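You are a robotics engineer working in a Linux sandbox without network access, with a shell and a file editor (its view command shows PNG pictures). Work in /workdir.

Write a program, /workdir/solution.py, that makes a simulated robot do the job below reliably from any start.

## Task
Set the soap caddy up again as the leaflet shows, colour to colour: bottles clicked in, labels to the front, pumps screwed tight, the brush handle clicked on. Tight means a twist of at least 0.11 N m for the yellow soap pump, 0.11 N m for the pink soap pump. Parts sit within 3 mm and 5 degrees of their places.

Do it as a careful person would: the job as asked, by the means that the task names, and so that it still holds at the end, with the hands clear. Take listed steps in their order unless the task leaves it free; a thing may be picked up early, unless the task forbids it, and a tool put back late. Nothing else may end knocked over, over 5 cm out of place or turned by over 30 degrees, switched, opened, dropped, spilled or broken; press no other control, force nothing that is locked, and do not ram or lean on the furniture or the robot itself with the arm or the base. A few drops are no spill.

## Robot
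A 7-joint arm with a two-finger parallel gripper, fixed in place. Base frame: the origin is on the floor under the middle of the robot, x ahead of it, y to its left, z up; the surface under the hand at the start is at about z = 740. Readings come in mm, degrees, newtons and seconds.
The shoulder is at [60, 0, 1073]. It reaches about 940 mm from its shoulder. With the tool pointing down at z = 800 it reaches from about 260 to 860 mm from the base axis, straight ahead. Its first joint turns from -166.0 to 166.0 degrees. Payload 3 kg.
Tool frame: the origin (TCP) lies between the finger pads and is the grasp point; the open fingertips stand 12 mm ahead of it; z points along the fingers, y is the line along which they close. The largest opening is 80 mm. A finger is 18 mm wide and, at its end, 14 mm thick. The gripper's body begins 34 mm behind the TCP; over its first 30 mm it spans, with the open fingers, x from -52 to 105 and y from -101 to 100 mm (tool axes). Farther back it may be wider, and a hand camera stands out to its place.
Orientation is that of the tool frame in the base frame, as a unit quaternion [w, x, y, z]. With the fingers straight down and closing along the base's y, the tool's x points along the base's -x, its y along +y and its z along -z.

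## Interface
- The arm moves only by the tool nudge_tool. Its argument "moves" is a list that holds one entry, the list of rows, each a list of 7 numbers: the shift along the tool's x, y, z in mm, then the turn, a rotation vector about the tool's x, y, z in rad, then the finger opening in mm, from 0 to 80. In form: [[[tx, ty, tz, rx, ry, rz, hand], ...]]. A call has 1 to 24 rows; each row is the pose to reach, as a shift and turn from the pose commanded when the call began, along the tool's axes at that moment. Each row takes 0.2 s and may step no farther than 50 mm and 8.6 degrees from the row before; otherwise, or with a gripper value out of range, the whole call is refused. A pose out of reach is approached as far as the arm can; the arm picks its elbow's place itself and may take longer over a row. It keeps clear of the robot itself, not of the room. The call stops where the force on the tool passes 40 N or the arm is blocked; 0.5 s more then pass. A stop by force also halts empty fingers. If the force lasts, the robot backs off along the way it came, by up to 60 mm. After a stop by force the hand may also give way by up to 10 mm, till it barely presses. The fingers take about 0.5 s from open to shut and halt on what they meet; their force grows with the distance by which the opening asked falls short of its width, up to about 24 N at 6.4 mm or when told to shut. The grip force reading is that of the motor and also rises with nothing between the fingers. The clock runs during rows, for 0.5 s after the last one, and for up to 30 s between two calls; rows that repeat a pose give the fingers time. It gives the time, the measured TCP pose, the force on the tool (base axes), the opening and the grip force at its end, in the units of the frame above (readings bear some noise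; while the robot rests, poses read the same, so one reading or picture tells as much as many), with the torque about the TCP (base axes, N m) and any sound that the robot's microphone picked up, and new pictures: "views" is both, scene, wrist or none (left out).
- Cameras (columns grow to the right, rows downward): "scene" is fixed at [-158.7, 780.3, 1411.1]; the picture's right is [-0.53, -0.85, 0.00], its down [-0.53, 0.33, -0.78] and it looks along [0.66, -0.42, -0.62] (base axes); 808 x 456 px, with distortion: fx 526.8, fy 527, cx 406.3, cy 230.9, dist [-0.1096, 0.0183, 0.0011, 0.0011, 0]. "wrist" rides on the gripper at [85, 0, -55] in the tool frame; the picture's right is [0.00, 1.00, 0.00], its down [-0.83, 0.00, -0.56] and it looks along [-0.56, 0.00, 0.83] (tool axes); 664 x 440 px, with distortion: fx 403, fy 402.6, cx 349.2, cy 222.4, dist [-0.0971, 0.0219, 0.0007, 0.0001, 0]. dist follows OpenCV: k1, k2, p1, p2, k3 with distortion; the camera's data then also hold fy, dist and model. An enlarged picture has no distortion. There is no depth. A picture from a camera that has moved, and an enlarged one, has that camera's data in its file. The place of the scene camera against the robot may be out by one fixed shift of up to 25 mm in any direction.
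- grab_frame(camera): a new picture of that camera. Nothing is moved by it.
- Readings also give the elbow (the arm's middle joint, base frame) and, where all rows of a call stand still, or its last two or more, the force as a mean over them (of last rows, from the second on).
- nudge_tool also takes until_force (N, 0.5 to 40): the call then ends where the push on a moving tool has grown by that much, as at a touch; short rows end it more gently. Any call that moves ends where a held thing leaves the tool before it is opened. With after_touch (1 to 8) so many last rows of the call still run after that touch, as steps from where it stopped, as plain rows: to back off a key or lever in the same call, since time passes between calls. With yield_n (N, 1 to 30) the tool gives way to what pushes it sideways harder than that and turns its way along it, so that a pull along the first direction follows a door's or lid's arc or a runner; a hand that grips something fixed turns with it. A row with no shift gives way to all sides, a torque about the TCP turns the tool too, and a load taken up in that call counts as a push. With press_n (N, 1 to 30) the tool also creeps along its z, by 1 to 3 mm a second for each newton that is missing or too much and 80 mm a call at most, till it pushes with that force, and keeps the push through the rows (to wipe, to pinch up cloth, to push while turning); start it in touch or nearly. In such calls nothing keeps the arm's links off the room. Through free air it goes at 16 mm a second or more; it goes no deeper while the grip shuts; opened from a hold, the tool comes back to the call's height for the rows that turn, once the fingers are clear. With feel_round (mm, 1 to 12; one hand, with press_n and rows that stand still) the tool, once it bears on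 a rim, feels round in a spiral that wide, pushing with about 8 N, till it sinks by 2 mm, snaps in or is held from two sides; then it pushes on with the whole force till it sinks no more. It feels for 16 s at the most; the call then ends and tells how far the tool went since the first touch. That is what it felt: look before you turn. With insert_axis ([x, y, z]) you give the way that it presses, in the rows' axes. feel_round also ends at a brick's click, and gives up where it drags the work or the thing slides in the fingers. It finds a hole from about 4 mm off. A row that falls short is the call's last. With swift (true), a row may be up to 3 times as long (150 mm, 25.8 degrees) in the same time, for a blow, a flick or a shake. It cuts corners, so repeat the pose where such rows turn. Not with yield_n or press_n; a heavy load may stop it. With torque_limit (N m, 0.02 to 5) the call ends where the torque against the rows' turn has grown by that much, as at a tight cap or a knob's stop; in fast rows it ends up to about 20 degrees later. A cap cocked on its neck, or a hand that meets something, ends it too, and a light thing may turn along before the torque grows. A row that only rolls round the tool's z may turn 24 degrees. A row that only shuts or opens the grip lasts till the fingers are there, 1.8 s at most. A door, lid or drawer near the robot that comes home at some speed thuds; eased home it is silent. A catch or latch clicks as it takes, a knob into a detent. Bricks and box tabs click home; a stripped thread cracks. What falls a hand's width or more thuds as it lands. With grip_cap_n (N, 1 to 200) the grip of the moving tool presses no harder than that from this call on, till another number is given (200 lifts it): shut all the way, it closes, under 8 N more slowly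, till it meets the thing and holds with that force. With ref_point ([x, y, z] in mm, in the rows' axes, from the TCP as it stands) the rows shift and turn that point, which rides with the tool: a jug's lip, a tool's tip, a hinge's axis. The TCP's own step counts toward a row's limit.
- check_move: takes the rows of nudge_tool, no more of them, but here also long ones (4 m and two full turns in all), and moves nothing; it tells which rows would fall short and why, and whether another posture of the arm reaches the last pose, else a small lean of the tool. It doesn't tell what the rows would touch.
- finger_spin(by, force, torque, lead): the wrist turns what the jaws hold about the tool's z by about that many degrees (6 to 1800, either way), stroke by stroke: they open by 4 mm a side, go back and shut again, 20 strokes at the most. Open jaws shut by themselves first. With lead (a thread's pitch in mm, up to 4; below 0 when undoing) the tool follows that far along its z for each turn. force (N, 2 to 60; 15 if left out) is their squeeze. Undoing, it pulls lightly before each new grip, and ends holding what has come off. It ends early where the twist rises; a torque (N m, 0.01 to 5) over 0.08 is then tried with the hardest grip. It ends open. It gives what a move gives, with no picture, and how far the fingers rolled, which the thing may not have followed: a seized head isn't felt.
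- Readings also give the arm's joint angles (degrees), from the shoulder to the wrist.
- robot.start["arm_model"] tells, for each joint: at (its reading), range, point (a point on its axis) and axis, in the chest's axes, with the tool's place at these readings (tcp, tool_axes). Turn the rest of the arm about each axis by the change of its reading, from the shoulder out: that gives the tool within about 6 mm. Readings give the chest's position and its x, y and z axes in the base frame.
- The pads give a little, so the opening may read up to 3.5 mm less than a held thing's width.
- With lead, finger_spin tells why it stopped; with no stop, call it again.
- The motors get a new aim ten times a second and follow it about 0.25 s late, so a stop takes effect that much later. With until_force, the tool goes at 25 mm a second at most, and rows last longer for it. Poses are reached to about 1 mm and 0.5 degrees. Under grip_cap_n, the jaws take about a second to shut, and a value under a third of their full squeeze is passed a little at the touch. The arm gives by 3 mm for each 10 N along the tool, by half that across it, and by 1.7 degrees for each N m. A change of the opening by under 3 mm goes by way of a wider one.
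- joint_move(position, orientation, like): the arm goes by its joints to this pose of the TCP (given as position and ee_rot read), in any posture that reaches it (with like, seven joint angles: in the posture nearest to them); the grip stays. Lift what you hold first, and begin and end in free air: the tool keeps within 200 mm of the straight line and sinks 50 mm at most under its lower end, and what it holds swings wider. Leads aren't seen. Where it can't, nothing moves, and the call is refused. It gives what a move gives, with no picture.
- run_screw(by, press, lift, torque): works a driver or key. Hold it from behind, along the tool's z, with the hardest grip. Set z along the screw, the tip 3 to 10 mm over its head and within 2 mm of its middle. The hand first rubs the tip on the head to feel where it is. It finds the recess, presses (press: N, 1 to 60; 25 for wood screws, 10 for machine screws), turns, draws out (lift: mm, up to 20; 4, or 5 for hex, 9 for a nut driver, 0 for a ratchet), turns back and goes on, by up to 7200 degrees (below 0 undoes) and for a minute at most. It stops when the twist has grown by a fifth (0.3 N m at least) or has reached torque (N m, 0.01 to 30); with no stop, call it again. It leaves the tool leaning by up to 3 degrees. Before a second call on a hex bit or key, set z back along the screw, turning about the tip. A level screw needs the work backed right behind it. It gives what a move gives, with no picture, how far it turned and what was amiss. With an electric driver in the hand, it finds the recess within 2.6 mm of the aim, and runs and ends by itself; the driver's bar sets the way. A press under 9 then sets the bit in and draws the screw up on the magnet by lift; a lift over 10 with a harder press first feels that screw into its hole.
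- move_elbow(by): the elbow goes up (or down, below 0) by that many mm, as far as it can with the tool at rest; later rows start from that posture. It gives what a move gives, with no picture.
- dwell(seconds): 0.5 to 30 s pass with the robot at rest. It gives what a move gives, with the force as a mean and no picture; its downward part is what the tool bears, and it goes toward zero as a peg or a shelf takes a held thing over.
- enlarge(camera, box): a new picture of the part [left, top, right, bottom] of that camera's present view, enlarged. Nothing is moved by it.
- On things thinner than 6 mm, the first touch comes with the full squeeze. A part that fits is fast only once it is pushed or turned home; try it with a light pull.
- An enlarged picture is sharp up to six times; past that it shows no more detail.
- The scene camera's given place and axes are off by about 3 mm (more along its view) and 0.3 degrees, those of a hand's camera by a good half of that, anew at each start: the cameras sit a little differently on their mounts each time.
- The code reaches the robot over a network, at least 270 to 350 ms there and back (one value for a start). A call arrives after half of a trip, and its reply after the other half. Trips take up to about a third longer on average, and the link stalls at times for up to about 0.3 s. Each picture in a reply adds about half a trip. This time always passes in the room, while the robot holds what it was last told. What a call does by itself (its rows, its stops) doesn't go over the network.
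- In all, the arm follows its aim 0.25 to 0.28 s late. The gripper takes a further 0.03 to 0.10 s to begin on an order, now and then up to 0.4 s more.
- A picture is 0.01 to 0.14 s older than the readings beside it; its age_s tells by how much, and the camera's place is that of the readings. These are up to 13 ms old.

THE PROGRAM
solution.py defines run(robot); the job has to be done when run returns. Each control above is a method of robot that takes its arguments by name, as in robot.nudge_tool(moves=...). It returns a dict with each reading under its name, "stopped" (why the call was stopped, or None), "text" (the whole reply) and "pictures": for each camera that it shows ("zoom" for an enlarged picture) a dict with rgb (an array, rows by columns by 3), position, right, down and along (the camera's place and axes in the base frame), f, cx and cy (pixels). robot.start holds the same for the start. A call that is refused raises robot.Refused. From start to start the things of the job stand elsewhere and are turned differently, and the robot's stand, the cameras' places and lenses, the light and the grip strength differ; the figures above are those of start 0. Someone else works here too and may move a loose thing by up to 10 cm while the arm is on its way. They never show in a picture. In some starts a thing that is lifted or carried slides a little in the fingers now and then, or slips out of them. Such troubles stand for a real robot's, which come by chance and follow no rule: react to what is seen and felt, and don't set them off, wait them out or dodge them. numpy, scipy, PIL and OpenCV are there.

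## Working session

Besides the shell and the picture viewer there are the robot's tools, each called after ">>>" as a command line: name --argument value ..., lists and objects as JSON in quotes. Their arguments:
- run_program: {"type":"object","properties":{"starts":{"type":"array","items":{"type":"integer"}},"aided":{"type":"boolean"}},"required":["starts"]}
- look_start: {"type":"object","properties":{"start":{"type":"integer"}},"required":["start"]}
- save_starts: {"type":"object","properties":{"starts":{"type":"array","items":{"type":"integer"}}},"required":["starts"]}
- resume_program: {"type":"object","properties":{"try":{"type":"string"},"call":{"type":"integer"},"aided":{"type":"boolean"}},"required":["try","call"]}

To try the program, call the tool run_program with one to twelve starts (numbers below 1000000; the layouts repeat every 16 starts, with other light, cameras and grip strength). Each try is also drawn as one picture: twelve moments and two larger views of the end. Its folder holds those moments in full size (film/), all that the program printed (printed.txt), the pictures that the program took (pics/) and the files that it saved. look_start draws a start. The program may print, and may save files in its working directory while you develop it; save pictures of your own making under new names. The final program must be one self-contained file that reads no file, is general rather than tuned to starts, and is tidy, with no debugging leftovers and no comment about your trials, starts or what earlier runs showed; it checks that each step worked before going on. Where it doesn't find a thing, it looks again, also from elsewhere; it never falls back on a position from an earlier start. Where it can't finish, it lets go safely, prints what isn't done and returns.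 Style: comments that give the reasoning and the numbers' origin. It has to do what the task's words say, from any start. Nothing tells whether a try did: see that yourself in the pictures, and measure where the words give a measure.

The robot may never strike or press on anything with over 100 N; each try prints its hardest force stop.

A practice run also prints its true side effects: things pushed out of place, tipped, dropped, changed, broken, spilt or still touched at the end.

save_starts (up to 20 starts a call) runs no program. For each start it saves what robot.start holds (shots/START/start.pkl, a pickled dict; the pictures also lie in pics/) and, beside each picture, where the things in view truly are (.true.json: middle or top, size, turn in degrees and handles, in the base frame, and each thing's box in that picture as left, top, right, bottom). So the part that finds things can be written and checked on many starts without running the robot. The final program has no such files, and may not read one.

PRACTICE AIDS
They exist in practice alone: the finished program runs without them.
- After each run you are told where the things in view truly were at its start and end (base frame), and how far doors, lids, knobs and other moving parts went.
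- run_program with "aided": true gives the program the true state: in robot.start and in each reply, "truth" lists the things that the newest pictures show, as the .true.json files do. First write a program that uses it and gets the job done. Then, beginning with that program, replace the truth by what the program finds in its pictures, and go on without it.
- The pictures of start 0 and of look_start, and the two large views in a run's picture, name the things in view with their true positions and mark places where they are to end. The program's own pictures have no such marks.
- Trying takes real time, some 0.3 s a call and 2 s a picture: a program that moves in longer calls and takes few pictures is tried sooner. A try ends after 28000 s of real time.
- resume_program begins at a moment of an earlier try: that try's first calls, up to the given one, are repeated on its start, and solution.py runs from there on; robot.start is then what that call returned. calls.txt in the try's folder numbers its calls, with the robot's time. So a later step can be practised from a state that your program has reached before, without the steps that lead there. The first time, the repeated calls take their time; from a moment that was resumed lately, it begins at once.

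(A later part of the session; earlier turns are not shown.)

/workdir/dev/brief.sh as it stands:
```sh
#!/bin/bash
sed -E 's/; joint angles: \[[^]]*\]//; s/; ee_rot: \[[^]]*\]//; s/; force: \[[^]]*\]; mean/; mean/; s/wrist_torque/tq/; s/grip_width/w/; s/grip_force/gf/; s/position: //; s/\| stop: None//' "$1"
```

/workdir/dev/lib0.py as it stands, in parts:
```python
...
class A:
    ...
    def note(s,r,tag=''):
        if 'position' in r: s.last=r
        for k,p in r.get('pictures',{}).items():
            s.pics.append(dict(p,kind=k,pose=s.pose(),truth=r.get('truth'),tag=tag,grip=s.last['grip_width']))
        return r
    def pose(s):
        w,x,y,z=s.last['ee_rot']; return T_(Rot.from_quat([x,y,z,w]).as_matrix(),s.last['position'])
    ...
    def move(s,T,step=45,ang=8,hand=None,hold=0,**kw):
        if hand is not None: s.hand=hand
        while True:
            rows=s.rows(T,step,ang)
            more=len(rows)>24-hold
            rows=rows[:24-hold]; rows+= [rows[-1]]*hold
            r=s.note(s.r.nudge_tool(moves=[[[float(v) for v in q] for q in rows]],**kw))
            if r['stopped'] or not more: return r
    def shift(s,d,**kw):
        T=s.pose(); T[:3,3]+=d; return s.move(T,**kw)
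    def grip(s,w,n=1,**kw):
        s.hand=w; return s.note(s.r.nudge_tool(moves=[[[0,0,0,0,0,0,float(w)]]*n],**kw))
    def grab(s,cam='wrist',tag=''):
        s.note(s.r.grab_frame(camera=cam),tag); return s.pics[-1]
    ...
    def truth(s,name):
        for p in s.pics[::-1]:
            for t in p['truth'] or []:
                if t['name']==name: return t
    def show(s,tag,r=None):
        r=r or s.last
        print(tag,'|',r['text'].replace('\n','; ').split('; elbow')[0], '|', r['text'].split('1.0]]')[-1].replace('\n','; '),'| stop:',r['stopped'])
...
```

```bash
cd /workdir; dev/brief.sh runs/010_start12/printed.txt | cut -c1-170
```

```text
start | t: 139.9; [562.8, 273.7, 877.2]; mean force: [-2.22, -1.38, 9.18]; tq: [-0.05, 0.06, 0.01]; w: 32.7; gf: 28.9 |  
step 2 | t: 141.3; [563.0, 273.8, 877.2]; mean force: [-3.44, -1.46, 10.91]; tq: [-0.04, 0.12, 0.0]; w: 32.7; gf: 29.2 |  
step 2 | t: 142.7; [563.0, 273.8, 877.2]; mean force: [-2.41, -2.35, 14.57]; tq: [-0.1, 0.11, 0.0]; w: 32.7; gf: 28.6 |  
step 2 | t: 144.1; [563.3, 274.0, 877.2]; mean force: [-5.19, -3.0, 19.37]; tq: [-0.08, 0.11, -0.04]; w: 32.7; gf: 29.1 |  
step 2 | t: 145.5; [563.4, 274.3, 877.0]; mean force: [-5.02, -3.39, 22.57]; tq: [-0.08, 0.14, -0.02]; w: 32.7; gf: 28.5 |  
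step 2 | t: 146.9; [563.5, 274.3, 877.0]; mean force: [-5.48, -2.47, 26.24]; tq: [-0.03, 0.09, -0.04]; w: 32.7; gf: 29.3 |  
   truth hand soap bottle [564.0, 275.0, 810.0] -87.0 0 [754.0, 866.0]
step -2 | t: 148.9; [563.7, 274.4, 877.0]; mean force: [-4.36, -1.68, 22.32]; tq: [-0.01, 0.06, 0.02]; w: 32.7; gf: 29.2 |  
step -2 | t: 150.3; [563.7, 274.4, 877.0]; mean force: [-3.16, -0.73, 18.48]; tq: [0.02, 0.0, -0.02]; w: 32.7; gf: 29.0 |  
step -2 | t: 151.7; [563.7, 274.4, 877.0]; mean force: [-1.47, -0.24, 14.12]; tq: [0.05, -0.03, -0.03]; w: 32.7; gf: 29.0 |  
step -2 | t: 153.1; [563.7, 274.4, 877.1]; mean force: [-0.49, 0.48, 9.81]; tq: [0.08, -0.07, -0.04]; w: 32.7; gf: 28.8 |  
step -2 | t: 154.5; [563.7, 274.3, 877.1]; mean force: [1.17, 1.31, 5.68]; tq: [0.11, -0.08, -0.02]; w: 32.7; gf: 29.5 |  
step -1 | t: 155.9; [563.5, 274.2, 877.1]; mean force: [1.61, 1.69, 3.53]; tq: [0.13, -0.11, -0.02]; w: 32.7; gf: 29.1 |  
step -1 | t: 157.3; [563.5, 274.1, 877.1]; mean force: [1.62, 1.79, 3.75]; tq: [0.1, -0.1, 0.0]; w: 32.7; gf: 28.7 |  
step -1 | t: 158.7; [562.7, 273.6, 877.1]; mean force: [0.62, 0.12, 0.1]; tq: [0.08, -0.14, 0.02]; w: 32.7; gf: 29.1 |  
step -1 | t: 160.1; [562.7, 273.6, 877.3]; mean force: [-0.01, 0.3, -2.49]; tq: [0.0, -0.02, 0.05]; w: 32.7; gf: 28.7 |  
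step -1 | t: 161.5; [562.8, 273.5, 878.4]; mean force: [0.5, 0.09, -2.66]; tq: [-0.01, -0.05, -0.02]; w: 32.7; gf: 29.0 |  
step -1 | t: 163.0; [562.8, 273.5, 878.4]; mean force: [0.3, 0.5, -2.9]; tq: [0.01, -0.03, 0.01]; w: 32.7; gf: 29.3 |  
step -1 | t: 164.3; [562.7, 273.9, 880.8]; mean force: [-0.13, -0.01, -0.24]; tq: [-0.02, 0.03, 0.02]; w: 32.7; gf: 28.8 |  
step -1 | t: 165.8; [562.7, 273.9, 882.1]; mean force: [-0.23, 0.13, -0.56]; tq: [-0.01, 0.0, -0.02]; w: 32.7; gf: 29.4 |  
step -1 | t: 167.2; [562.7, 273.8, 883.3]; mean force: [-0.6, -0.36, -0.14]; tq: [0.0, -0.01, -0.01]; w: 32.7; gf: 28.8 |  
step -1 | t: 168.6; [562.7, 273.7, 884.3]; mean force: [-0.16, 0.25, -0.24]; tq: [-0.01, 0.0, -0.01]; w: 32.7; gf: 28.7 |  
   truth hand soap bottle [563.0, 274.0, 811.0] -87.0 0 [755.0, 867.0]
   truth pink soap pump [564.0, 264.0, 856.0] 4.0 0 [797.0, 915.0]
step 0.7 | t: 170.8; [562.7, 273.7, 884.3]; mean force: [0.16, 0.24, -0.39]; tq: [0.01, 0.03, 0.0]; w: 32.7; gf: 29.2 |  
step 0.7 | t: 172.3; [562.6, 273.6, 882.6]; mean force: [-0.12, -0.02, 0.02]; tq: [0.01, 0.01, 0.04]; w: 32.7; gf: 29.1 |  
step 0.7 | t: 173.7; [562.9, 273.8, 881.5]; mean force: [0.01, -0.01, -0.42]; tq: [0.0, 0.03, 0.01]; w: 32.7; gf: 28.8 |  
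step 0.7 | t: 175.1; [562.9, 273.8, 881.5]; mean force: [0.07, 0.05, -0.48]; tq: [-0.01, -0.01, -0.01]; w: 32.7; gf: 29.1 |  
step 0.7 | t: 176.5; [562.7, 273.9, 880.4]; mean force: [0.14, -0.08, -0.14]; tq: [0.02, -0.01, 0.0]; w: 32.7; gf: 28.9 |  
step 0.7 | t: 177.9; [562.8, 273.7, 879.2]; mean force: [0.21, 0.07, -0.29]; tq: [-0.01, -0.01, -0.01]; w: 32.7; gf: 28.7 |  
step 0.7 | t: 179.3; [562.8, 273.7, 879.3]; mean force: [0.41, 0.14, 0.09]; tq: [0.0, -0.03, -0.02]; w: 32.7; gf: 29.2 |  
step 0.7 | t: 180.7; [562.8, 273.6, 878.2]; mean force: [0.11, 0.36, -0.18]; tq: [0.02, 0.02, -0.01]; w: 32.7; gf: 28.4 |  
step 0.7 | t: 182.1; [562.9, 273.7, 877.9]; mean force: [-0.16, 0.24, 1.78]; tq: [-0.03, -0.01, 0.0]; w: 32.7; gf: 28.7 |  
step 0.7 | t: 183.4; [562.9, 273.6, 877.9]; mean force: [-0.07, -0.05, 2.33]; tq: [0.03, -0.03, 0.02]; w: 32.7; gf: 29.3 |  
step 0.7 | t: 184.9; [562.6, 273.3, 877.1]; mean force: [-0.72, -0.32, 3.27]; tq: [0.08, -0.07, 0.0]; w: 32.7; gf: 29.1 |  
step 0.7 | t: 186.2; [562.6, 273.4, 877.1]; mean force: [-1.23, -0.6, 5.03]; tq: [0.05, -0.06, -0.03]; w: 32.7; gf: 29.3 |  
step 0.7 | t: 187.6; [562.6, 273.4, 877.1]; mean force: [-0.87, -0.54, 4.78]; tq: [0.03, -0.1, -0.01]; w: 32.7; gf: 29.2 |  
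step 0.7 | t: 189.0; [562.6, 273.4, 877.1]; mean force: [-1.92, -0.77, 7.05]; tq: [0.02, -0.03, -0.04]; w: 32.7; gf: 29.3 |  
step 0.7 | t: 190.4; [562.7, 273.5, 877.1]; mean force: [-2.17, -1.29, 9.23]; tq: [0.03, -0.01, 0.01]; w: 32.7; gf: 29.1 |  
step 0.7 | t: 191.8; [562.8, 273.5, 877.1]; mean force: [-2.09, -1.26, 8.96]; tq: [0.02, -0.01, -0.02]; w: 32.7; gf: 28.6 |  
   truth hand soap bottle [563.0, 274.0, 810.0] -87.0 0 [754.0, 866.0]
   truth pink soap pump [564.0, 264.0, 849.0] 3.0 0 [790.0, 908.0]
```

```bash
cd /workdir/dev; cat > e5.py <<'EOF'
def run(robot):
    a=A(robot); a.hand=0
    def T(n):
        a.grab('scene'); t=a.truth(n); print('   truth',t['name'],t['centre'],t['yaw'],t['tilt'],t['foot_top_z'])
    r=robot.dwell(seconds=0.5); a.note(r); a.show('start')
    def steps(d,n,lim,hand=0):
        for k in range(n):
            r=a.note(robot.nudge_tool(moves=[[[0,0,d,0,0,0,hand]]*3])); a.show('step %g'%d)
            if abs(r['mean force'][2])>lim or r['stopped'] or 'heard' in r['text']: break
    P=a.pose(); P[2,3]=886; a.move(P,step=10); P[2,3]=880.5; a.move(P,step=3); a.show('880')
    a.grip(44); a.show('open'); T('pink soap pump'); T('hand soap bottle')
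    a.shift([0,0,-3]); a.grip(0); a.show('shut')
    steps(1.5,4,4)
    r=a.note(robot.nudge_tool(moves=[[[0,0,0.14*k,0,0,np.radians(20*k),0] for k in range(1,8)]])); a.show('turn')
    T('pink soap pump'); T('hand soap bottle')
    steps(-1,15,20)
    T('hand soap bottle')
    steps(-2,1,20)
    T('hand soap bottle')
    steps(1,15,20)
    T('hand soap bottle')
    steps(-1,15,20)
    a.shift([0,0,12]); a.show('up')
    T('hand soap bottle')
    steps(1,25,20)
    T('hand soap bottle')
EOF
cat lib0.py e5.py > ../solution.py
```

```text
(no output)
```

>>> resume_program --try "007_start12" --call 103 --aided true

```text
start 12: the program ran to its end; ended at 239 s after 90 calls; force stops 0; side effects: ss pump2 is still touched; picture: runs/011_start12/film.png
truly, at the start (base frame, mm): soap caddy middle [556.0, 387.0, 760.0], turned -87.0 degrees; sponge rack middle [289.0, 603.0, 763.0], turned 130.0 degrees; scouring sponge middle [459.0, 211.0, 768.0], turned -76.0 degrees; brush head middle [235.0, 478.0, 763.0], turned 141.0 degrees; dish soap bottle middle [390.0, 778.0, 796.0], turned -171.0 degrees; yellow soap pump middle [729.0, 265.0, 811.0], turned -42.0 degrees; hand soap bottle middle [409.0, 541.0, 796.0], turned -51.0 degrees; pink soap pump middle [770.0, 228.0, 811.0], turned -42.0 degrees; brush handle middle [818.0, 199.0, 806.0], turned -42.0 degrees
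truly, at the end (base frame, mm): soap caddy middle [556.0, 387.0, 760.0], turned -87.0 degrees; scouring sponge middle [459.0, 211.0, 768.0], turned -76.0 degrees; brush head middle [559.0, 336.0, 777.0], turned 17.0 degrees; dish soap bottle middle [390.0, 778.0, 796.0], turned -171.0 degrees; yellow soap pump middle [729.0, 265.0, 811.0], turned -42.0 degrees; hand soap bottle middle [563.0, 274.0, 811.0], turned -87.0 degrees; pink soap pump middle [556.0, 281.0, 849.0], turned -136.0 degrees; brush handle middle [818.0, 199.0, 806.0], turned -42.0 degrees; drying stand middle [777.0, 236.0, 781.0], turned -42.0 degrees; leaflet middle [687.0, 663.0, 873.0], turned -42.0 degrees
 24.2, -36.9, 121.8, 22.5, 40.6, 104.6] |  | stop: None
step 1 | t: 228.2; position: [562.4, 273.9, 884.0]; ee_rot: [-0.002, 0.716, 0.698, 0.001]; force: [0.6, 0.5, -3.0]; mean force: [0.06, 0.0, -2.81]; wrist_torque: [-0.03, 0.02, 0.0]; grip_width: 32.3; grip_force: 29.0; joint angles: [65.0, 24.4, -36.8, 121.8, 22.6, 40.5, 104.6] |  | stop: None
step 1 | t: 229.7; position: [562.7, 273.9, 882.6]; ee_rot: [-0.002, 0.716, 0.698, 0.001]; force: [0.1, -0.4, -2.4]; mean force: [0.1, -0.27, -2.8]; wrist_torque: [0.0, -0.03, 0.0]; grip_width: 32.3; grip_force: 29.7; joint angles: [64.9, 24.5, -36.7, 121.8, 22.8, 40.3, 104.5] |  | stop: None
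step 1 | t: 231.1; position: [562.9, 273.8, 881.4]; ee_rot: [-0.002, 0.716, 0.698, 0.001]; force: [0.3, -0.3, -3.7]; mean force: [0.18, 0.03, -3.06]; wrist_torque: [0.01, -0.03, -0.04]; grip_width: 32.3; grip_force: 29.4; joint angles: [64.8, 24.6, -36.6, 121.8, 22.9, 40.3, 104.4] |  | stop: None
step 1 | t: 232.4; position: [562.5, 273.8, 880.7]; ee_rot: [-0.002, 0.716, 0.698, 0.001]; force: [0.6, -0.6, -3.5]; mean force: [-0.2, -0.17, -3.02]; wrist_torque: [0.03, 0.02, 0.04]; grip_width: 32.3; grip_force: 29.3; joint angles: [64.8, 24.7, -36.5, 121.8, 23.0, 40.2, 104.3] |  | stop: None
step 1 | t: 233.8; position: [562.6, 273.9, 879.9]; ee_rot: [-0.002, 0.716, 0.698, 0.001]; force: [0.2, -0.1, -2.5]; mean force: [0.11, 0.35, -3.02]; wrist_torque: [-0.03, -0.01, 0.0]; grip_width: 32.3; grip_force: 28.7; joint angles: [64.7, 24.8, -36.4, 121.8, 23.1, 40.1, 104.3] |  | stop: None
step 1 | t: 235.2; position: [562.6, 273.8, 879.0]; ee_rot: [-0.001, 0.716, 0.698, 0.001]; force: [-0.1, 0.9, -3.8]; mean force: [0.09, 0.14, -3.41]; wrist_torque: [0.03, -0.01, -0.02]; grip_width: 32.3; grip_force: 29.1; joint angles: [64.7, 24.9, -36.3, 121.8, 23.2, 39.9, 104.2] |  | stop: None
step 1 | t: 236.6; position: [562.6, 273.9, 877.8]; ee_rot: [-0.001, 0.716, 0.698, 0.001]; force: [-0.2, 0.0, -3.8]; mean force: [0.36, -0.07, -2.94]; wrist_torque: [0.02, -0.01, 0.03]; grip_width: 32.3; grip_force: 29.5; joint angles: [64.6, 25.1, -36.3, 121.8, 23.3, 39.8, 104.1] |  | stop: None
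step 1 | t: 238.0; position: [562.7, 274.0, 877.2]; ee_rot: [-0.001, 0.716, 0.698, 0.001]; force: [0.7, 0.8, -2.3]; mean force: [0.21, -0.05, -2.48]; wrist_torque: [0.01, -0.06, 0.01]; grip_width: 32.3; grip_force: 29.0; joint angles: [64.5, 25.2, -36.2, 121.8, 23.4, 39.8, 104.1] |  | stop: None
   truth hand soap bottle [563.0, 274.0, 811.0] -87.0 0 [755.0, 867.0]
```

```bash
cd /workdir; dev/brief.sh runs/011_start12/printed.txt | sed -E 's/t: [0-9.]+; //; s/; gf: [0-9.]+//' | cut -c1-150
```

```text
start | [563.0, 273.7, 958.6]; mean force: [0.03, -0.13, -0.35]; tq: [0.02, -0.03, 0.04]; w: 32.6 |  
880 | [562.9, 273.4, 880.6]; force: [-0.8, -1.0, -0.2]; tq: [-0.03, 0.0, 0.0]; w: 32.6 |  
open | [563.0, 273.4, 880.4]; mean force: [0.24, -0.19, -0.03]; tq: [-0.01, -0.02, -0.01]; w: 44.5 |  
   truth pink soap pump [564.0, 264.0, 849.0] 4.0 0 [790.0, 908.0]
   truth hand soap bottle [563.0, 274.0, 810.0] -87.0 0 [754.0, 866.0]
shut | [563.0, 273.8, 877.2]; mean force: [-0.62, 0.3, 0.38]; tq: [-0.01, -0.06, 0.0]; w: 32.3 | ; heard: pop 
step 1.5 | [563.0, 273.8, 877.2]; mean force: [-1.24, -0.17, 2.47]; tq: [0.0, -0.06, -0.03]; w: 32.3 |  
step 1.5 | [563.0, 273.9, 877.2]; mean force: [-2.05, -0.85, 6.88]; tq: [-0.03, 0.0, 0.0]; w: 32.3 |  
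turn | [563.2, 273.9, 876.2]; force: [1.1, 0.9, 6.4]; tq: [-0.1, -0.03, -0.01]; w: 32.3 |  
   truth pink soap pump [556.0, 281.0, 848.0] -136.0 0 [788.0, 907.0]
   truth hand soap bottle [563.0, 274.0, 810.0] -87.0 0 [754.0, 866.0]
step -1 | [563.2, 273.9, 876.1]; mean force: [0.19, 1.1, 5.5]; tq: [-0.05, -0.03, 0.01]; w: 32.3 |  
step -1 | [562.9, 273.8, 876.2]; mean force: [1.5, 0.97, 2.74]; tq: [-0.02, -0.04, 0.03]; w: 32.3 |  
step -1 | [562.9, 273.9, 876.2]; mean force: [0.7, 0.81, 0.55]; tq: [0.01, -0.04, 0.0]; w: 32.3 |  
step -1 | [563.1, 274.1, 877.7]; mean force: [0.08, -0.21, -0.02]; tq: [0.01, 0.01, -0.01]; w: 32.3 |  
step -1 | [562.8, 274.1, 877.2]; mean force: [0.05, 0.03, 0.29]; tq: [-0.02, -0.01, 0.0]; w: 32.3 |  
step -1 | [562.9, 273.9, 878.9]; mean force: [0.3, 0.25, -0.24]; tq: [0.0, 0.0, 0.0]; w: 32.3 |  
step -1 | [562.8, 274.0, 880.1]; mean force: [-0.08, 0.14, -3.17]; tq: [0.04, 0.03, -0.01]; w: 32.3 |  
step -1 | [562.9, 273.8, 881.2]; mean force: [0.17, 0.08, -2.69]; tq: [-0.01, -0.02, 0.0]; w: 32.3 |  
step -1 | [562.8, 274.0, 882.2]; mean force: [0.09, -0.21, -2.68]; tq: [0.02, -0.01, 0.03]; w: 32.3 |  
step -1 | [563.0, 273.7, 883.2]; mean force: [-0.29, -0.1, -2.99]; tq: [-0.02, 0.03, -0.01]; w: 32.3 |  
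step -1 | [563.0, 273.7, 884.1]; mean force: [0.14, -0.02, -3.04]; tq: [-0.01, -0.01, 0.0]; w: 32.3 |  
step -1 | [563.1, 273.7, 885.4]; mean force: [0.02, -0.09, -2.98]; tq: [-0.01, -0.02, -0.03]; w: 32.3 |  
step -1 | [562.8, 273.9, 886.4]; mean force: [-0.13, 0.11, -2.99]; tq: [0.0, 0.03, -0.01]; w: 32.3 |  
step -1 | [563.1, 273.8, 887.4]; mean force: [-0.35, 0.01, -2.98]; tq: [0.0, -0.01, 0.0]; w: 32.3 |  
step -1 | [562.7, 273.8, 888.4]; mean force: [0.04, -0.2, -3.02]; tq: [-0.01, -0.01, 0.0]; w: 32.3 |  
   truth hand soap bottle [563.0, 273.0, 822.0] -86.0 0 [766.0, 879.0]
step -2 | [562.8, 273.7, 890.0]; mean force: [-0.15, -0.01, -2.98]; tq: [0.0, 0.0, -0.01]; w: 32.3 |  
   truth hand soap bottle [563.0, 273.0, 824.0] -86.0 0 [768.0, 880.0]
step 1 | [562.9, 273.6, 888.9]; mean force: [-0.1, -0.07, -3.2]; tq: [0.04, 0.02, 0.0]; w: 32.3 |  
step 1 | [563.1, 273.9, 887.9]; mean force: [-0.08, -0.14, -3.26]; tq: [-0.03, 0.02, 0.03]; w: 32.3 |  
step 1 | [563.1, 273.5, 886.8]; mean force: [0.63, -0.04, -3.12]; tq: [0.0, 0.02, 0.02]; w: 32.3 |  
step 1 | [562.9, 273.8, 886.0]; mean force: [-0.14, -0.16, -2.95]; tq: [0.02, -0.02, 0.02]; w: 32.3 |  
step 1 | [562.7, 273.7, 884.9]; mean force: [0.05, 0.3, -2.76]; tq: [0.01, -0.01, 0.0]; w: 32.3 |  
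step 1 | [562.9, 273.7, 884.1]; mean force: [-0.14, -0.14, -3.24]; tq: [0.02, 0.02, 0.0]; w: 32.3 |  
step 1 | [562.7, 273.4, 883.2]; mean force: [-0.18, -0.27, -2.83]; tq: [0.01, -0.02, 0.01]; w: 32.3 |  
step 1 | [563.0, 273.8, 882.3]; mean force: [0.12, 0.11, -2.94]; tq: [0.03, 0.01, 0.0]; w: 32.3 |  
step 1 | [562.9, 273.6, 881.5]; mean force: [-0.22, -0.02, -2.8]; tq: [-0.01, -0.04, 0.02]; w: 32.3 |  
step 1 | [562.8, 273.7, 880.5]; mean force: [0.3, 0.37, -3.09]; tq: [0.0, 0.0, 0.01]; w: 32.3 |  
step 1 | [562.8, 273.8, 879.5]; mean force: [-0.03, 0.13, -2.91]; tq: [0.01, 0.0, 0.0]; w: 32.3 |  
step 1 | [563.0, 273.8, 878.1]; mean force: [0.12, 0.03, -2.94]; tq: [0.02, -0.04, 0.01]; w: 32.3 |  
step 1 | [562.9, 273.7, 877.4]; mean force: [-0.07, 0.34, -2.77]; tq: [0.02, -0.03, -0.02]; w: 32.3 |  
step 1 | [563.0, 273.8, 877.2]; mean force: [0.03, 0.14, -1.28]; tq: [0.01, 0.01, 0.02]; w: 32.3 |  
step 1 | [563.0, 273.8, 877.0]; mean force: [-0.41, 0.39, 2.09]; tq: [-0.01, 0.01, 0.05]; w: 32.3 |  
   truth hand soap bottle [563.0, 274.0, 811.0] -86.0 0 [755.0, 867.0]
step -1 | [563.0, 273.8, 877.0]; mean force: [-0.03, 0.04, 0.76]; tq: [0.0, 0.0, -0.05]; w: 32.3 |  
step -1 | [562.9, 273.8, 877.1]; mean force: [-0.01, 0.27, 0.46]; tq: [-0.03, 0.0, 0.02]; w: 32.3 |  
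step -1 | [562.9, 273.8, 877.3]; mean force: [0.24, 0.25, -2.6]; tq: [0.0, -0.02, -0.03]; w: 32.3 |  
step -1 | [562.9, 273.9, 878.2]; mean force: [-0.22, 0.12, -2.83]; tq: [0.01, 0.01, 0.0]; w: 32.3 |  
step -1 | [562.9, 273.9, 878.2]; mean force: [-0.04, 0.15, -3.23]; tq: [-0.02, -0.03, 0.0]; w: 32.3 |  
step -1 | [563.0, 273.8, 879.8]; mean force: [-0.23, 0.11, -3.4]; tq: [-0.06, -0.01, 0.01]; w: 32.3 |  
step -1 | [562.8, 273.6, 880.8]; mean force: [-0.11, 0.02, -3.17]; tq: [-0.03, 0.0, 0.0]; w: 32.3 |  
step -1 | [562.7, 273.8, 882.0]; mean force: [0.17, 0.03, -2.9]; tq: [-0.01, 0.01, 0.02]; w: 32.3 |  
step -1 | [562.8, 273.8, 883.0]; mean force: [-0.02, 0.17, -2.66]; tq: [-0.01, 0.0, 0.01]; w: 32.3 |  
step -1 | [562.8, 273.5, 883.9]; mean force: [0.11, -0.28, -2.96]; tq: [-0.04, 0.01, -0.02]; w: 32.3 |  
step -1 | [563.0, 273.6, 885.3]; mean force: [0.0, -0.16, -2.98]; tq: [-0.03, 0.02, 0.0]; w: 32.3 |  
step -1 | [562.9, 273.7, 886.1]; mean force: [-0.04, 0.04, -2.94]; tq: [0.01, -0.01, 0.02]; w: 32.3 |  
step -1 | [562.9, 273.3, 886.9]; mean force: [-0.01, -0.18, -2.89]; tq: [0.02, 0.01, 0.01]; w: 32.3 |  
step -1 | [562.9, 273.7, 888.2]; mean force: [0.15, 0.2, -2.9]; tq: [0.01, 0.0, 0.0]; w: 32.3 |  
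step -1 | [562.7, 273.7, 889.2]; mean force: [-0.34, -0.21, -2.88]; tq: [-0.01, -0.03, 0.02]; w: 32.3 |  
up | [562.3, 273.6, 902.5]; force: [0.2, -0.3, -2.8]; tq: [0.0, 0.0, -0.02]; w: 32.3 |  
   truth hand soap bottle [562.0, 273.0, 836.0] -86.0 0 [780.0, 892.0]
step 1 | [562.6, 273.7, 900.8]; mean force: [0.24, -0.3, -3.12]; tq: [-0.02, -0.01, 0.03]; w: 32.3 |  
step 1 | [562.8, 273.3, 899.6]; mean force: [-0.11, 0.11, -2.79]; tq: [0.02, -0.02, -0.01]; w: 32.3 |  
step 1 | [562.7, 273.5, 899.1]; mean force: [0.23, -0.06, -3.12]; tq: [-0.01, 0.02, 0.02]; w: 32.3 |  
step 1 | [562.5, 273.4, 897.8]; mean force: [0.04, 0.03, -3.07]; tq: [0.0, 0.03, 0.02]; w: 32.3 |  
step 1 | [562.6, 273.5, 896.8]; mean force: [-0.51, 0.12, -2.91]; tq: [-0.03, 0.01, 0.0]; w: 32.3 |  
step 1 | [562.5, 273.5, 896.0]; mean force: [0.22, -0.11, -3.03]; tq: [-0.01, 0.04, -0.03]; w: 32.3 |  
step 1 | [562.7, 273.6, 895.0]; mean force: [-0.03, -0.15, -3.15]; tq: [0.01, 0.05, 0.01]; w: 32.3 |  
step 1 | [562.5, 273.5, 894.2]; mean force: [0.01, 0.02, -2.73]; tq: [-0.02, 0.0, 0.02]; w: 32.3 |  
step 1 | [562.6, 273.6, 893.2]; mean force: [-0.16, 0.04, -3.02]; tq: [0.0, -0.02, 0.0]; w: 32.3 |  
step 1 | [562.6, 273.6, 892.2]; mean force: [0.11, 0.15, -2.9]; tq: [0.03, 0.02, 0.03]; w: 32.3 |  
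step 1 | [562.8, 273.5, 890.8]; mean force: [0.09, 0.33, -3.16]; tq: [-0.02, -0.01, -0.03]; w: 32.3 |  
step 1 | [562.6, 273.5, 889.9]; mean force: [-0.14, 0.14, -3.15]; tq: [0.02, 0.01, -0.01]; w: 32.3 |  
step 1 | [562.6, 273.5, 889.0]; mean force: [-0.17, 0.06, -3.2]; tq: [0.0, 0.01, 0.02]; w: 32.3 |  
step 1 | [562.5, 273.6, 888.2]; mean force: [-0.4, -0.12, -3.28]; tq: [-0.02, 0.0, 0.0]; w: 32.3 |  
step 1 | [562.8, 273.4, 887.2]; mean force: [-0.03, 0.05, -2.83]; tq: [0.01, -0.02, -0.01]; w: 32.3 |  
step 1 | [562.9, 273.7, 886.4]; mean force: [-0.28, -0.28, -3.2]; tq: [-0.02, 0.01, 0.03]; w: 32.3 |  
step 1 | [562.6, 273.8, 884.7]; mean force: [0.22, -0.06, -3.12]; tq: [-0.02, -0.03, 0.02]; w: 32.3 |  
step 1 | [562.4, 273.9, 884.0]; mean force: [0.06, 0.0, -2.81]; tq: [-0.03, 0.02, 0.0]; w: 32.3 |  
step 1 | [562.7, 273.9, 882.6]; mean force: [0.1, -0.27, -2.8]; tq: [0.0, -0.03, 0.0]; w: 32.3 |  
step 1 | [562.9, 273.8, 881.4]; mean force: [0.18, 0.03, -3.06]; tq: [0.01, -0.03, -0.04]; w: 32.3 |  
step 1 | [562.5, 273.8, 880.7]; mean force: [-0.2, -0.17, -3.02]; tq: [0.03, 0.02, 0.04]; w: 32.3 |  
step 1 | [562.6, 273.9, 879.9]; mean force: [0.11, 0.35, -3.02]; tq: [-0.03, -0.01, 0.0]; w: 32.3 |  
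step 1 | [562.6, 273.8, 879.0]; mean force: [0.09, 0.14, -3.41]; tq: [0.03, -0.01, -0.02]; w: 32.3 |  
step 1 | [562.6, 273.9, 877.8]; mean force: [0.36, -0.07, -2.94]; tq: [0.02, -0.01, 0.03]; w: 32.3 |  
step 1 | [562.7, 274.0, 877.2]; mean force: [0.21, -0.05, -2.48]; tq: [0.01, -0.06, 0.01]; w: 32.3 |  
   truth hand soap bottle [563.0, 274.0, 811.0] -87.0 0 [755.0, 867.0]
```

```bash
cd /workdir; ls; ls dev runs; cat dev/lib0.py; cat dev/a_geom.py
```

```text
dev
mont.py
pics
runs
shots
solution.py
start0
tmp
dev:
C12.pkl
a_geom.py
brief.sh
devfit.py
e1.py
e2.py
e3.py
e4.py
e5.py
f1.py
f2.py
f3.py
lib0.py
ortho.py
shapes_dev.py

runs:
002_start8
003_start1
003_start17
003_start23
003_start7
004_start12
005_start8
006_start12
007_start12
008_start12
009_start12
010_start12
011_start12
import numpy as np, cv2, pickle, time
from scipy.spatial.transform import Rotation as Rot
np.set_printoptions(precision=2, suppress=True, linewidth=160)
def rz(d): return Rot.from_euler('z',d,degrees=True).as_matrix()
def ry(d): return Rot.from_euler('y',d,degrees=True).as_matrix()
def rx(d): return Rot.from_euler('x',d,degrees=True).as_matrix()
DOWN=np.diag([-1.,1,-1])
def T_(R=np.eye(3),p=(0,0,0)):
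    T=np.eye(4); T[:3,:3]=R; T[:3,3]=p; return T
def down(p,yaw,lean=0): return T_(rz(yaw)@DOWN@ry(lean),p)
class A:
    def __init__(s,robot):
        s.r=robot; s.last=robot.start; s.hand=80.; s.log=[]; s.pics=[]
        s.note(robot.start)
    def note(s,r,tag=''):
        if 'position' in r: s.last=r
        for k,p in r.get('pictures',{}).items():
            s.pics.append(dict(p,kind=k,pose=s.pose(),truth=r.get('truth'),tag=tag,grip=s.last['grip_width']))
        return r
    def pose(s):
        w,x,y,z=s.last['ee_rot']; return T_(Rot.from_quat([x,y,z,w]).as_matrix(),s.last['position'])
    def rows(s,T,step=45,ang=8,hand=None,frm=None):
        P=s.pose(); D=np.linalg.inv(P)@T; rv=Rot.from_matrix(D[:3,:3]).as_rotvec(); t=D[:3,3]
        n=int(max(1,np.ceil(np.linalg.norm(t)/step),np.ceil(np.degrees(np.linalg.norm(rv))/ang)))
        return [list(t*k/n)+list(rv*k/n)+[s.hand if hand is None else hand] for k in range(1,n+1)]
    def move(s,T,step=45,ang=8,hand=None,hold=0,**kw):
        if hand is not None: s.hand=hand
        while True:
            rows=s.rows(T,step,ang)
            more=len(rows)>24-hold
            rows=rows[:24-hold]; rows+= [rows[-1]]*hold
            r=s.note(s.r.nudge_tool(moves=[[[float(v) for v in q] for q in rows]],**kw))
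            if r['stopped'] or not more: return r
    def shift(s,d,**kw):
        T=s.pose(); T[:3,3]+=d; return s.move(T,**kw)
    def grip(s,w,n=1,**kw):
        s.hand=w; return s.note(s.r.nudge_tool(moves=[[[0,0,0,0,0,0,float(w)]]*n],**kw))
    def grab(s,cam='wrist',tag=''):
        s.note(s.r.grab_frame(camera=cam),tag); return s.pics[-1]
    def zoom(s,cam,P,mm,tag=''):
        p=[q for q in s.pics if q['kind']==cam][-1]
        if cam=='wrist':
            D=s.pose()@np.linalg.inv(p['pose']); p=dict(p,position=D[:3,:3]@p['position']+D[:3,3],right=D[:3,:3]@p['right'],down=D[:3,:3]@p['down'],along=D[:3,:3]@p['along'])
        d=np.array(P)-p['position']; z=d@p['along']; x=d@p['right']/z; y=d@p['down']/z
        r2=x*x+y*y; k=1+p['dist'][0]*r2+p['dist'][1]*r2*r2
        u,v=p['cx']+p['f']*x*k, p['cy']+p['fy']*y*k; h=mm*p['f']/z
        H,W=p['rgb'].shape[:2]
        box=[int(max(0,u-h)),int(max(0,v-h)),int(min(W,u+h)),int(min(H,v+h))]
        s.note(s.r.enlarge(camera=cam,box=box),tag+':'+cam); return s.pics[-1]
    def truth(s,name):
        for p in s.pics[::-1]:
            for t in p['truth'] or []:
                if t['name']==name: return t
    def show(s,tag,r=None):
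        r=r or s.last
        print(tag,'|',r['text'].replace('\n','; ').split('; elbow')[0], '|', r['text'].split('1.0]]')[-1].replace('\n','; '),'| stop:',r['stopped'])
    def save(s,name='pics.pkl'):
        pickle.dump(s.pics,open(name,'wb'))
    def view(s,P,yaw,dist,elev):
        """camera looks at P from azimuth yaw, elevation elev"""
        R=rz(yaw)@DOWN@ry(-(elev-55.8)*-1)
        al=R@np.array([-0.5621,0,0.8271]); c=np.array(P)-al*dist
        return T_(R,c-R@np.array([85,0,-55.]))
import itertools

import cv2
import numpy as np
from scipy.spatial import ConvexHull
from scipy.spatial.transform import Rotation

# ---------------------------------------------------------------------------
# Poses: 4 x 4 matrices, in mm and degrees
# ---------------------------------------------------------------------------

X, Y, Z = np.eye(3)
TABLE = 740.0


def shift(x=0.0, y=0.0, z=0.0):
    T = np.eye(4)
    T[:3, 3] = x, y, z
    return T


def turn(axis, degrees):
    T = np.eye(4)
    T[:3, :3] = Rotation.from_rotvec(unit(axis) * np.radians(degrees)).as_matrix()
    return T


def unit(v):
    v = np.asarray(v, float)
    return v / np.maximum(np.linalg.norm(v, axis=-1, keepdims=True), 1e-9)


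def inverse(T):
    U = np.eye(4)
    U[:3, :3] = T[:3, :3].T
    U[:3, 3] = -T[:3, :3].T @ T[:3, 3]
    return U


def apply(T, points):
    return np.asarray(points, float) @ T[:3, :3].T + T[:3, 3]


def rotvec(T):
    return cv2.Rodrigues(np.ascontiguousarray(T[:3, :3]))[0].ravel() if np.trace(T[:3, :3]) > -0.9 \
        else Rotation.from_matrix(T[:3, :3]).as_rotvec()


def twisted(twist):
    """The pose made of a shift and a rotation vector (rad)."""
    T = shift(*twist[:3])
    T[:3, :3] = cv2.Rodrigues(np.asarray(twist[3:], float))[0]
    return T


def gap(A, B):
    """How far two poses are apart: mm and degrees."""
    return np.linalg.norm(A[:3, 3] - B[:3, 3]), np.degrees(np.linalg.norm(rotvec(inverse(A) @ B)))


def blend(A, B, part):
    D = inverse(A) @ B
    return A @ twisted(np.r_[D[:3, 3], rotvec(D)] * part)


def heading(v):
    return np.degrees(np.arctan2(v[1], v[0]))


def angle(u, v):
    return np.degrees(np.arccos(np.clip(unit(u) @ unit(v), -1, 1)))


def wrap(degrees):
    return (degrees + 180) % 360 - 180


def about(point, T):
    """The turn T, made about a point."""
    return shift(*point) @ T @ shift(*-np.asarray(point, float))


def swing(u, v):
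    """The smallest turn that takes direction u into v."""
    axis = np.cross(u, v)
    if np.linalg.norm(axis) < 1e-9:
        axis = np.cross(u, [0.6, 0.64, 0.48])
    return turn(axis, angle(u, v))


# ---------------------------------------------------------------------------
# Shapes: unions of convex pieces, used both for seeing and for keeping clear
# ---------------------------------------------------------------------------

def block(xs, ys, zs, rounding=0.0):
    corners = np.array(list(itertools.product(xs, ys, zs)), float)
    if not rounding:
        return corners
    outward = np.sign(corners - corners.mean(0))
    octant = unit([p for p in itertools.product(range(4), repeat=3) if sum(p) == 3])
    return np.vstack([c + rounding * s * (octant - 1) for c, s in zip(corners, outward)])


def lathe(*profile, sides=24, at=(0, 0)):
    """A round piece from (radius, height) pairs."""
    a = np.arange(sides) * 2 * np.pi / sides
    return np.vstack([np.c_[at[0] + r * np.cos(a), at[1] + r * np.sin(a), np.full(sides, z)] for r, z in profile])


def rod(a, b, radius):
    a, b = np.asarray(a, float), np.asarray(b, float)
    return apply(shift(*a) @ swing(Z, unit(b - a)), lathe((radius, 0), (radius, np.linalg.norm(b - a)), sides=12))


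def wall(outline, section):
    """The mitred pieces of a closed wall; the section holds (outward offset, height) pairs."""
    outline = np.asarray(outline, float)
    along = unit(np.roll(outline, -1, 0) - outline)
    out = np.c_[along[:, 1], -along[:, 0]]
    before = np.roll(out, 1, 0)
    mitre = (out + before) / (1 + (out * before).sum(1, keepdims=True))
    ribs = [np.array([[*(p + d * m), z] for d, z in section]) for p, m in zip(outline, mitre)]
    return [np.vstack([ribs[i - 1], ribs[i]]) for i in range(len(ribs))]


def oblong(x, half_x, half_y):
    return [(x - half_x, -half_y), (x + half_x, -half_y), (x + half_x, half_y), (x - half_x, half_y)]


class Shape:
    """Built from (corner points, colour) pairs. Holds the faces' planes, points along the edges, and
    points spread over the skin."""

    def __init__(self, pieces, spacing=3.0):
        planes, edges, skin = [], [], []
        for k, (corners, colour) in enumerate(pieces):
            hull = ConvexHull(corners)
            _, first = np.unique(hull.equations.round(3), axis=0, return_index=True)
            planes.append(hull.equations[first])
            edges.append(self._edges(hull, spacing, k))
            skin.append(self._skin(hull, spacing * 1.3, k))
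        self.colours = np.array([colour for _, colour in pieces])
        self.corners = np.vstack([corners for corners, _ in pieces])
        self.planes = np.vstack(planes).astype(np.float32)
        self.first = np.cumsum([0] + [len(p) for p in planes[:-1]])
        self.middle = (self.corners.min(0) + self.corners.max(0)) / 2
        self.radius = np.linalg.norm(self.corners - self.middle, axis=1).max()
        skin = np.vstack(skin)
        skin = skin[self.distance(skin[:, :3] + 0.2 * skin[:, 3:6]) > 0]
        self.skin, self.skin_normal, self.skin_colour = skin[:, :3], skin[:, 3:6], self.colours[skin[:, 6].astype(int)]
        edges = np.vstack(edges)
        p, n0, n1 = edges[:, :3], edges[:, 6:9], edges[:, 9:12]
        # Where another piece carries a face on, or buries the edge, there is no edge to see.

        def in_other(points, depth=0.0):
            inside = np.maximum.reduceat(self.heights(points), self.first, axis=1) < -depth
            inside[np.arange(len(points)), edges[:, 13].astype(int)] = False
            return inside.any(1)

        keep = ~in_other(p, 0.1)
        for n, other in ((n0, n1), (n1, n0)):
            past = p + 0.3 * unit(other - n * (n * other).sum(1)[:, None])
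            keep &= ~in_other(past - 0.1 * n) | in_other(past + 0.1 * n)
        edges = edges[keep]
        self.edge, self.edge_along, self.edge_n0, self.edge_n1 = (edges[:, i:i + 3] for i in (0, 3, 6, 9))
        self.edge_length, self.edge_colour = edges[:, 12], self.colours[edges[:, 13].astype(int)]
        self.edge_sharp = (self.edge_n0 * self.edge_n1).sum(1) < np.cos(np.radians(52))

    @staticmethod
    def _edges(hull, spacing, k):
        rows = []
        normals = hull.equations[:, :3]
        for i, (face, neighbours) in enumerate(zip(hull.simplices, hull.neighbors)):
            for corner, j in enumerate(neighbours):
                if j > i and normals[i] @ normals[j] < 0.9995:
                    a, b = hull.points[face[corner - 1]], hull.points[face[corner - 2]]
                    length = np.linalg.norm(b - a)
                    n = max(1, round(length / spacing))
                    rest = np.r_[(b - a) / length, normals[i], normals[j], length / n, k]
                    rows.append(np.c_[a + (np.arange(n)[:, None] + 0.5) / n * (b - a), np.tile(rest, (n, 1))])
        return np.vstack(rows)

    @staticmethod
    def _skin(hull, spacing, k):
        """Evenly scattered points (an additive low-discrepancy sequence) with their normals."""
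        a, b, c = hull.points[hull.simplices].transpose(1, 0, 2)
        area = np.cumsum(np.linalg.norm(np.cross(b - a, c - a), axis=1) / 2)
        n = max(12, int(area[-1] / spacing ** 2))
        face = np.searchsorted(area, (np.arange(n) + 0.5) / n * area[-1])
        u, v = (np.arange(n)[:, None] * [0.754878, 0.569840] % 1).T[:, :, None]
        u = np.sqrt(u)
        return np.c_[a[face] + u * (b - a)[face] + u * v * (c - b)[face], hull.equations[face, :3], np.full(n, k)]

    def heights(self, points):
        return points.astype(np.float32) @ self.planes[:, :3].T + self.planes[:, 3]

    def distance(self, points):
        """Signed distance of points (shape's frame) from the skin; somewhat too small off corners."""
        return np.concatenate([np.maximum.reduceat(self.heights(points[i:i + 4000]), self.first, axis=1).min(1)
                               for i in range(0, len(points), 4000)] or [np.zeros(0)])

    def hides(self, points, eye, grow=-0.15):
        """Whether the shape, grown by so many mm, stands between each point and the eye."""
        hidden = np.zeros(len(points), bool)
        rays = unit(points - eye)
        near = np.linalg.norm(np.cross(rays, self.middle - eye), axis=1) < self.radius + grow + 1
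        if near.any():
            a, b = self.heights(points[near]) - grow, self.heights(eye[None]) - grow
            with np.errstate(divide='ignore', invalid='ignore'):
                cut = a / (a - b)
            enter = np.maximum.reduceat(np.where(a > 0, np.where(b > 0, 2, cut), 0), self.first, axis=1)
            leave = np.minimum.reduceat(np.where((b > 0) & (a <= 0), cut, 1), self.first, axis=1)
            hidden[near] = (enter < leave).any(1)
        return hidden

    def outline(self, eye):
        """The edge points seen from the eye: their indices, and which of them are on a silhouette."""
        to_eye = unit(eye - self.edge)
        f0, f1 = (self.edge_n0 * to_eye).sum(1), (self.edge_n1 * to_eye).sum(1)
        rim = (f0 > 0) != (f1 > 0)
        seen = np.flatnonzero(rim | (self.edge_sharp & (f0 > 0)))
        seen = seen[~self.hides(self.edge[seen] + 0.4 * to_eye[seen], eye)]
        return seen, rim[seen]
```

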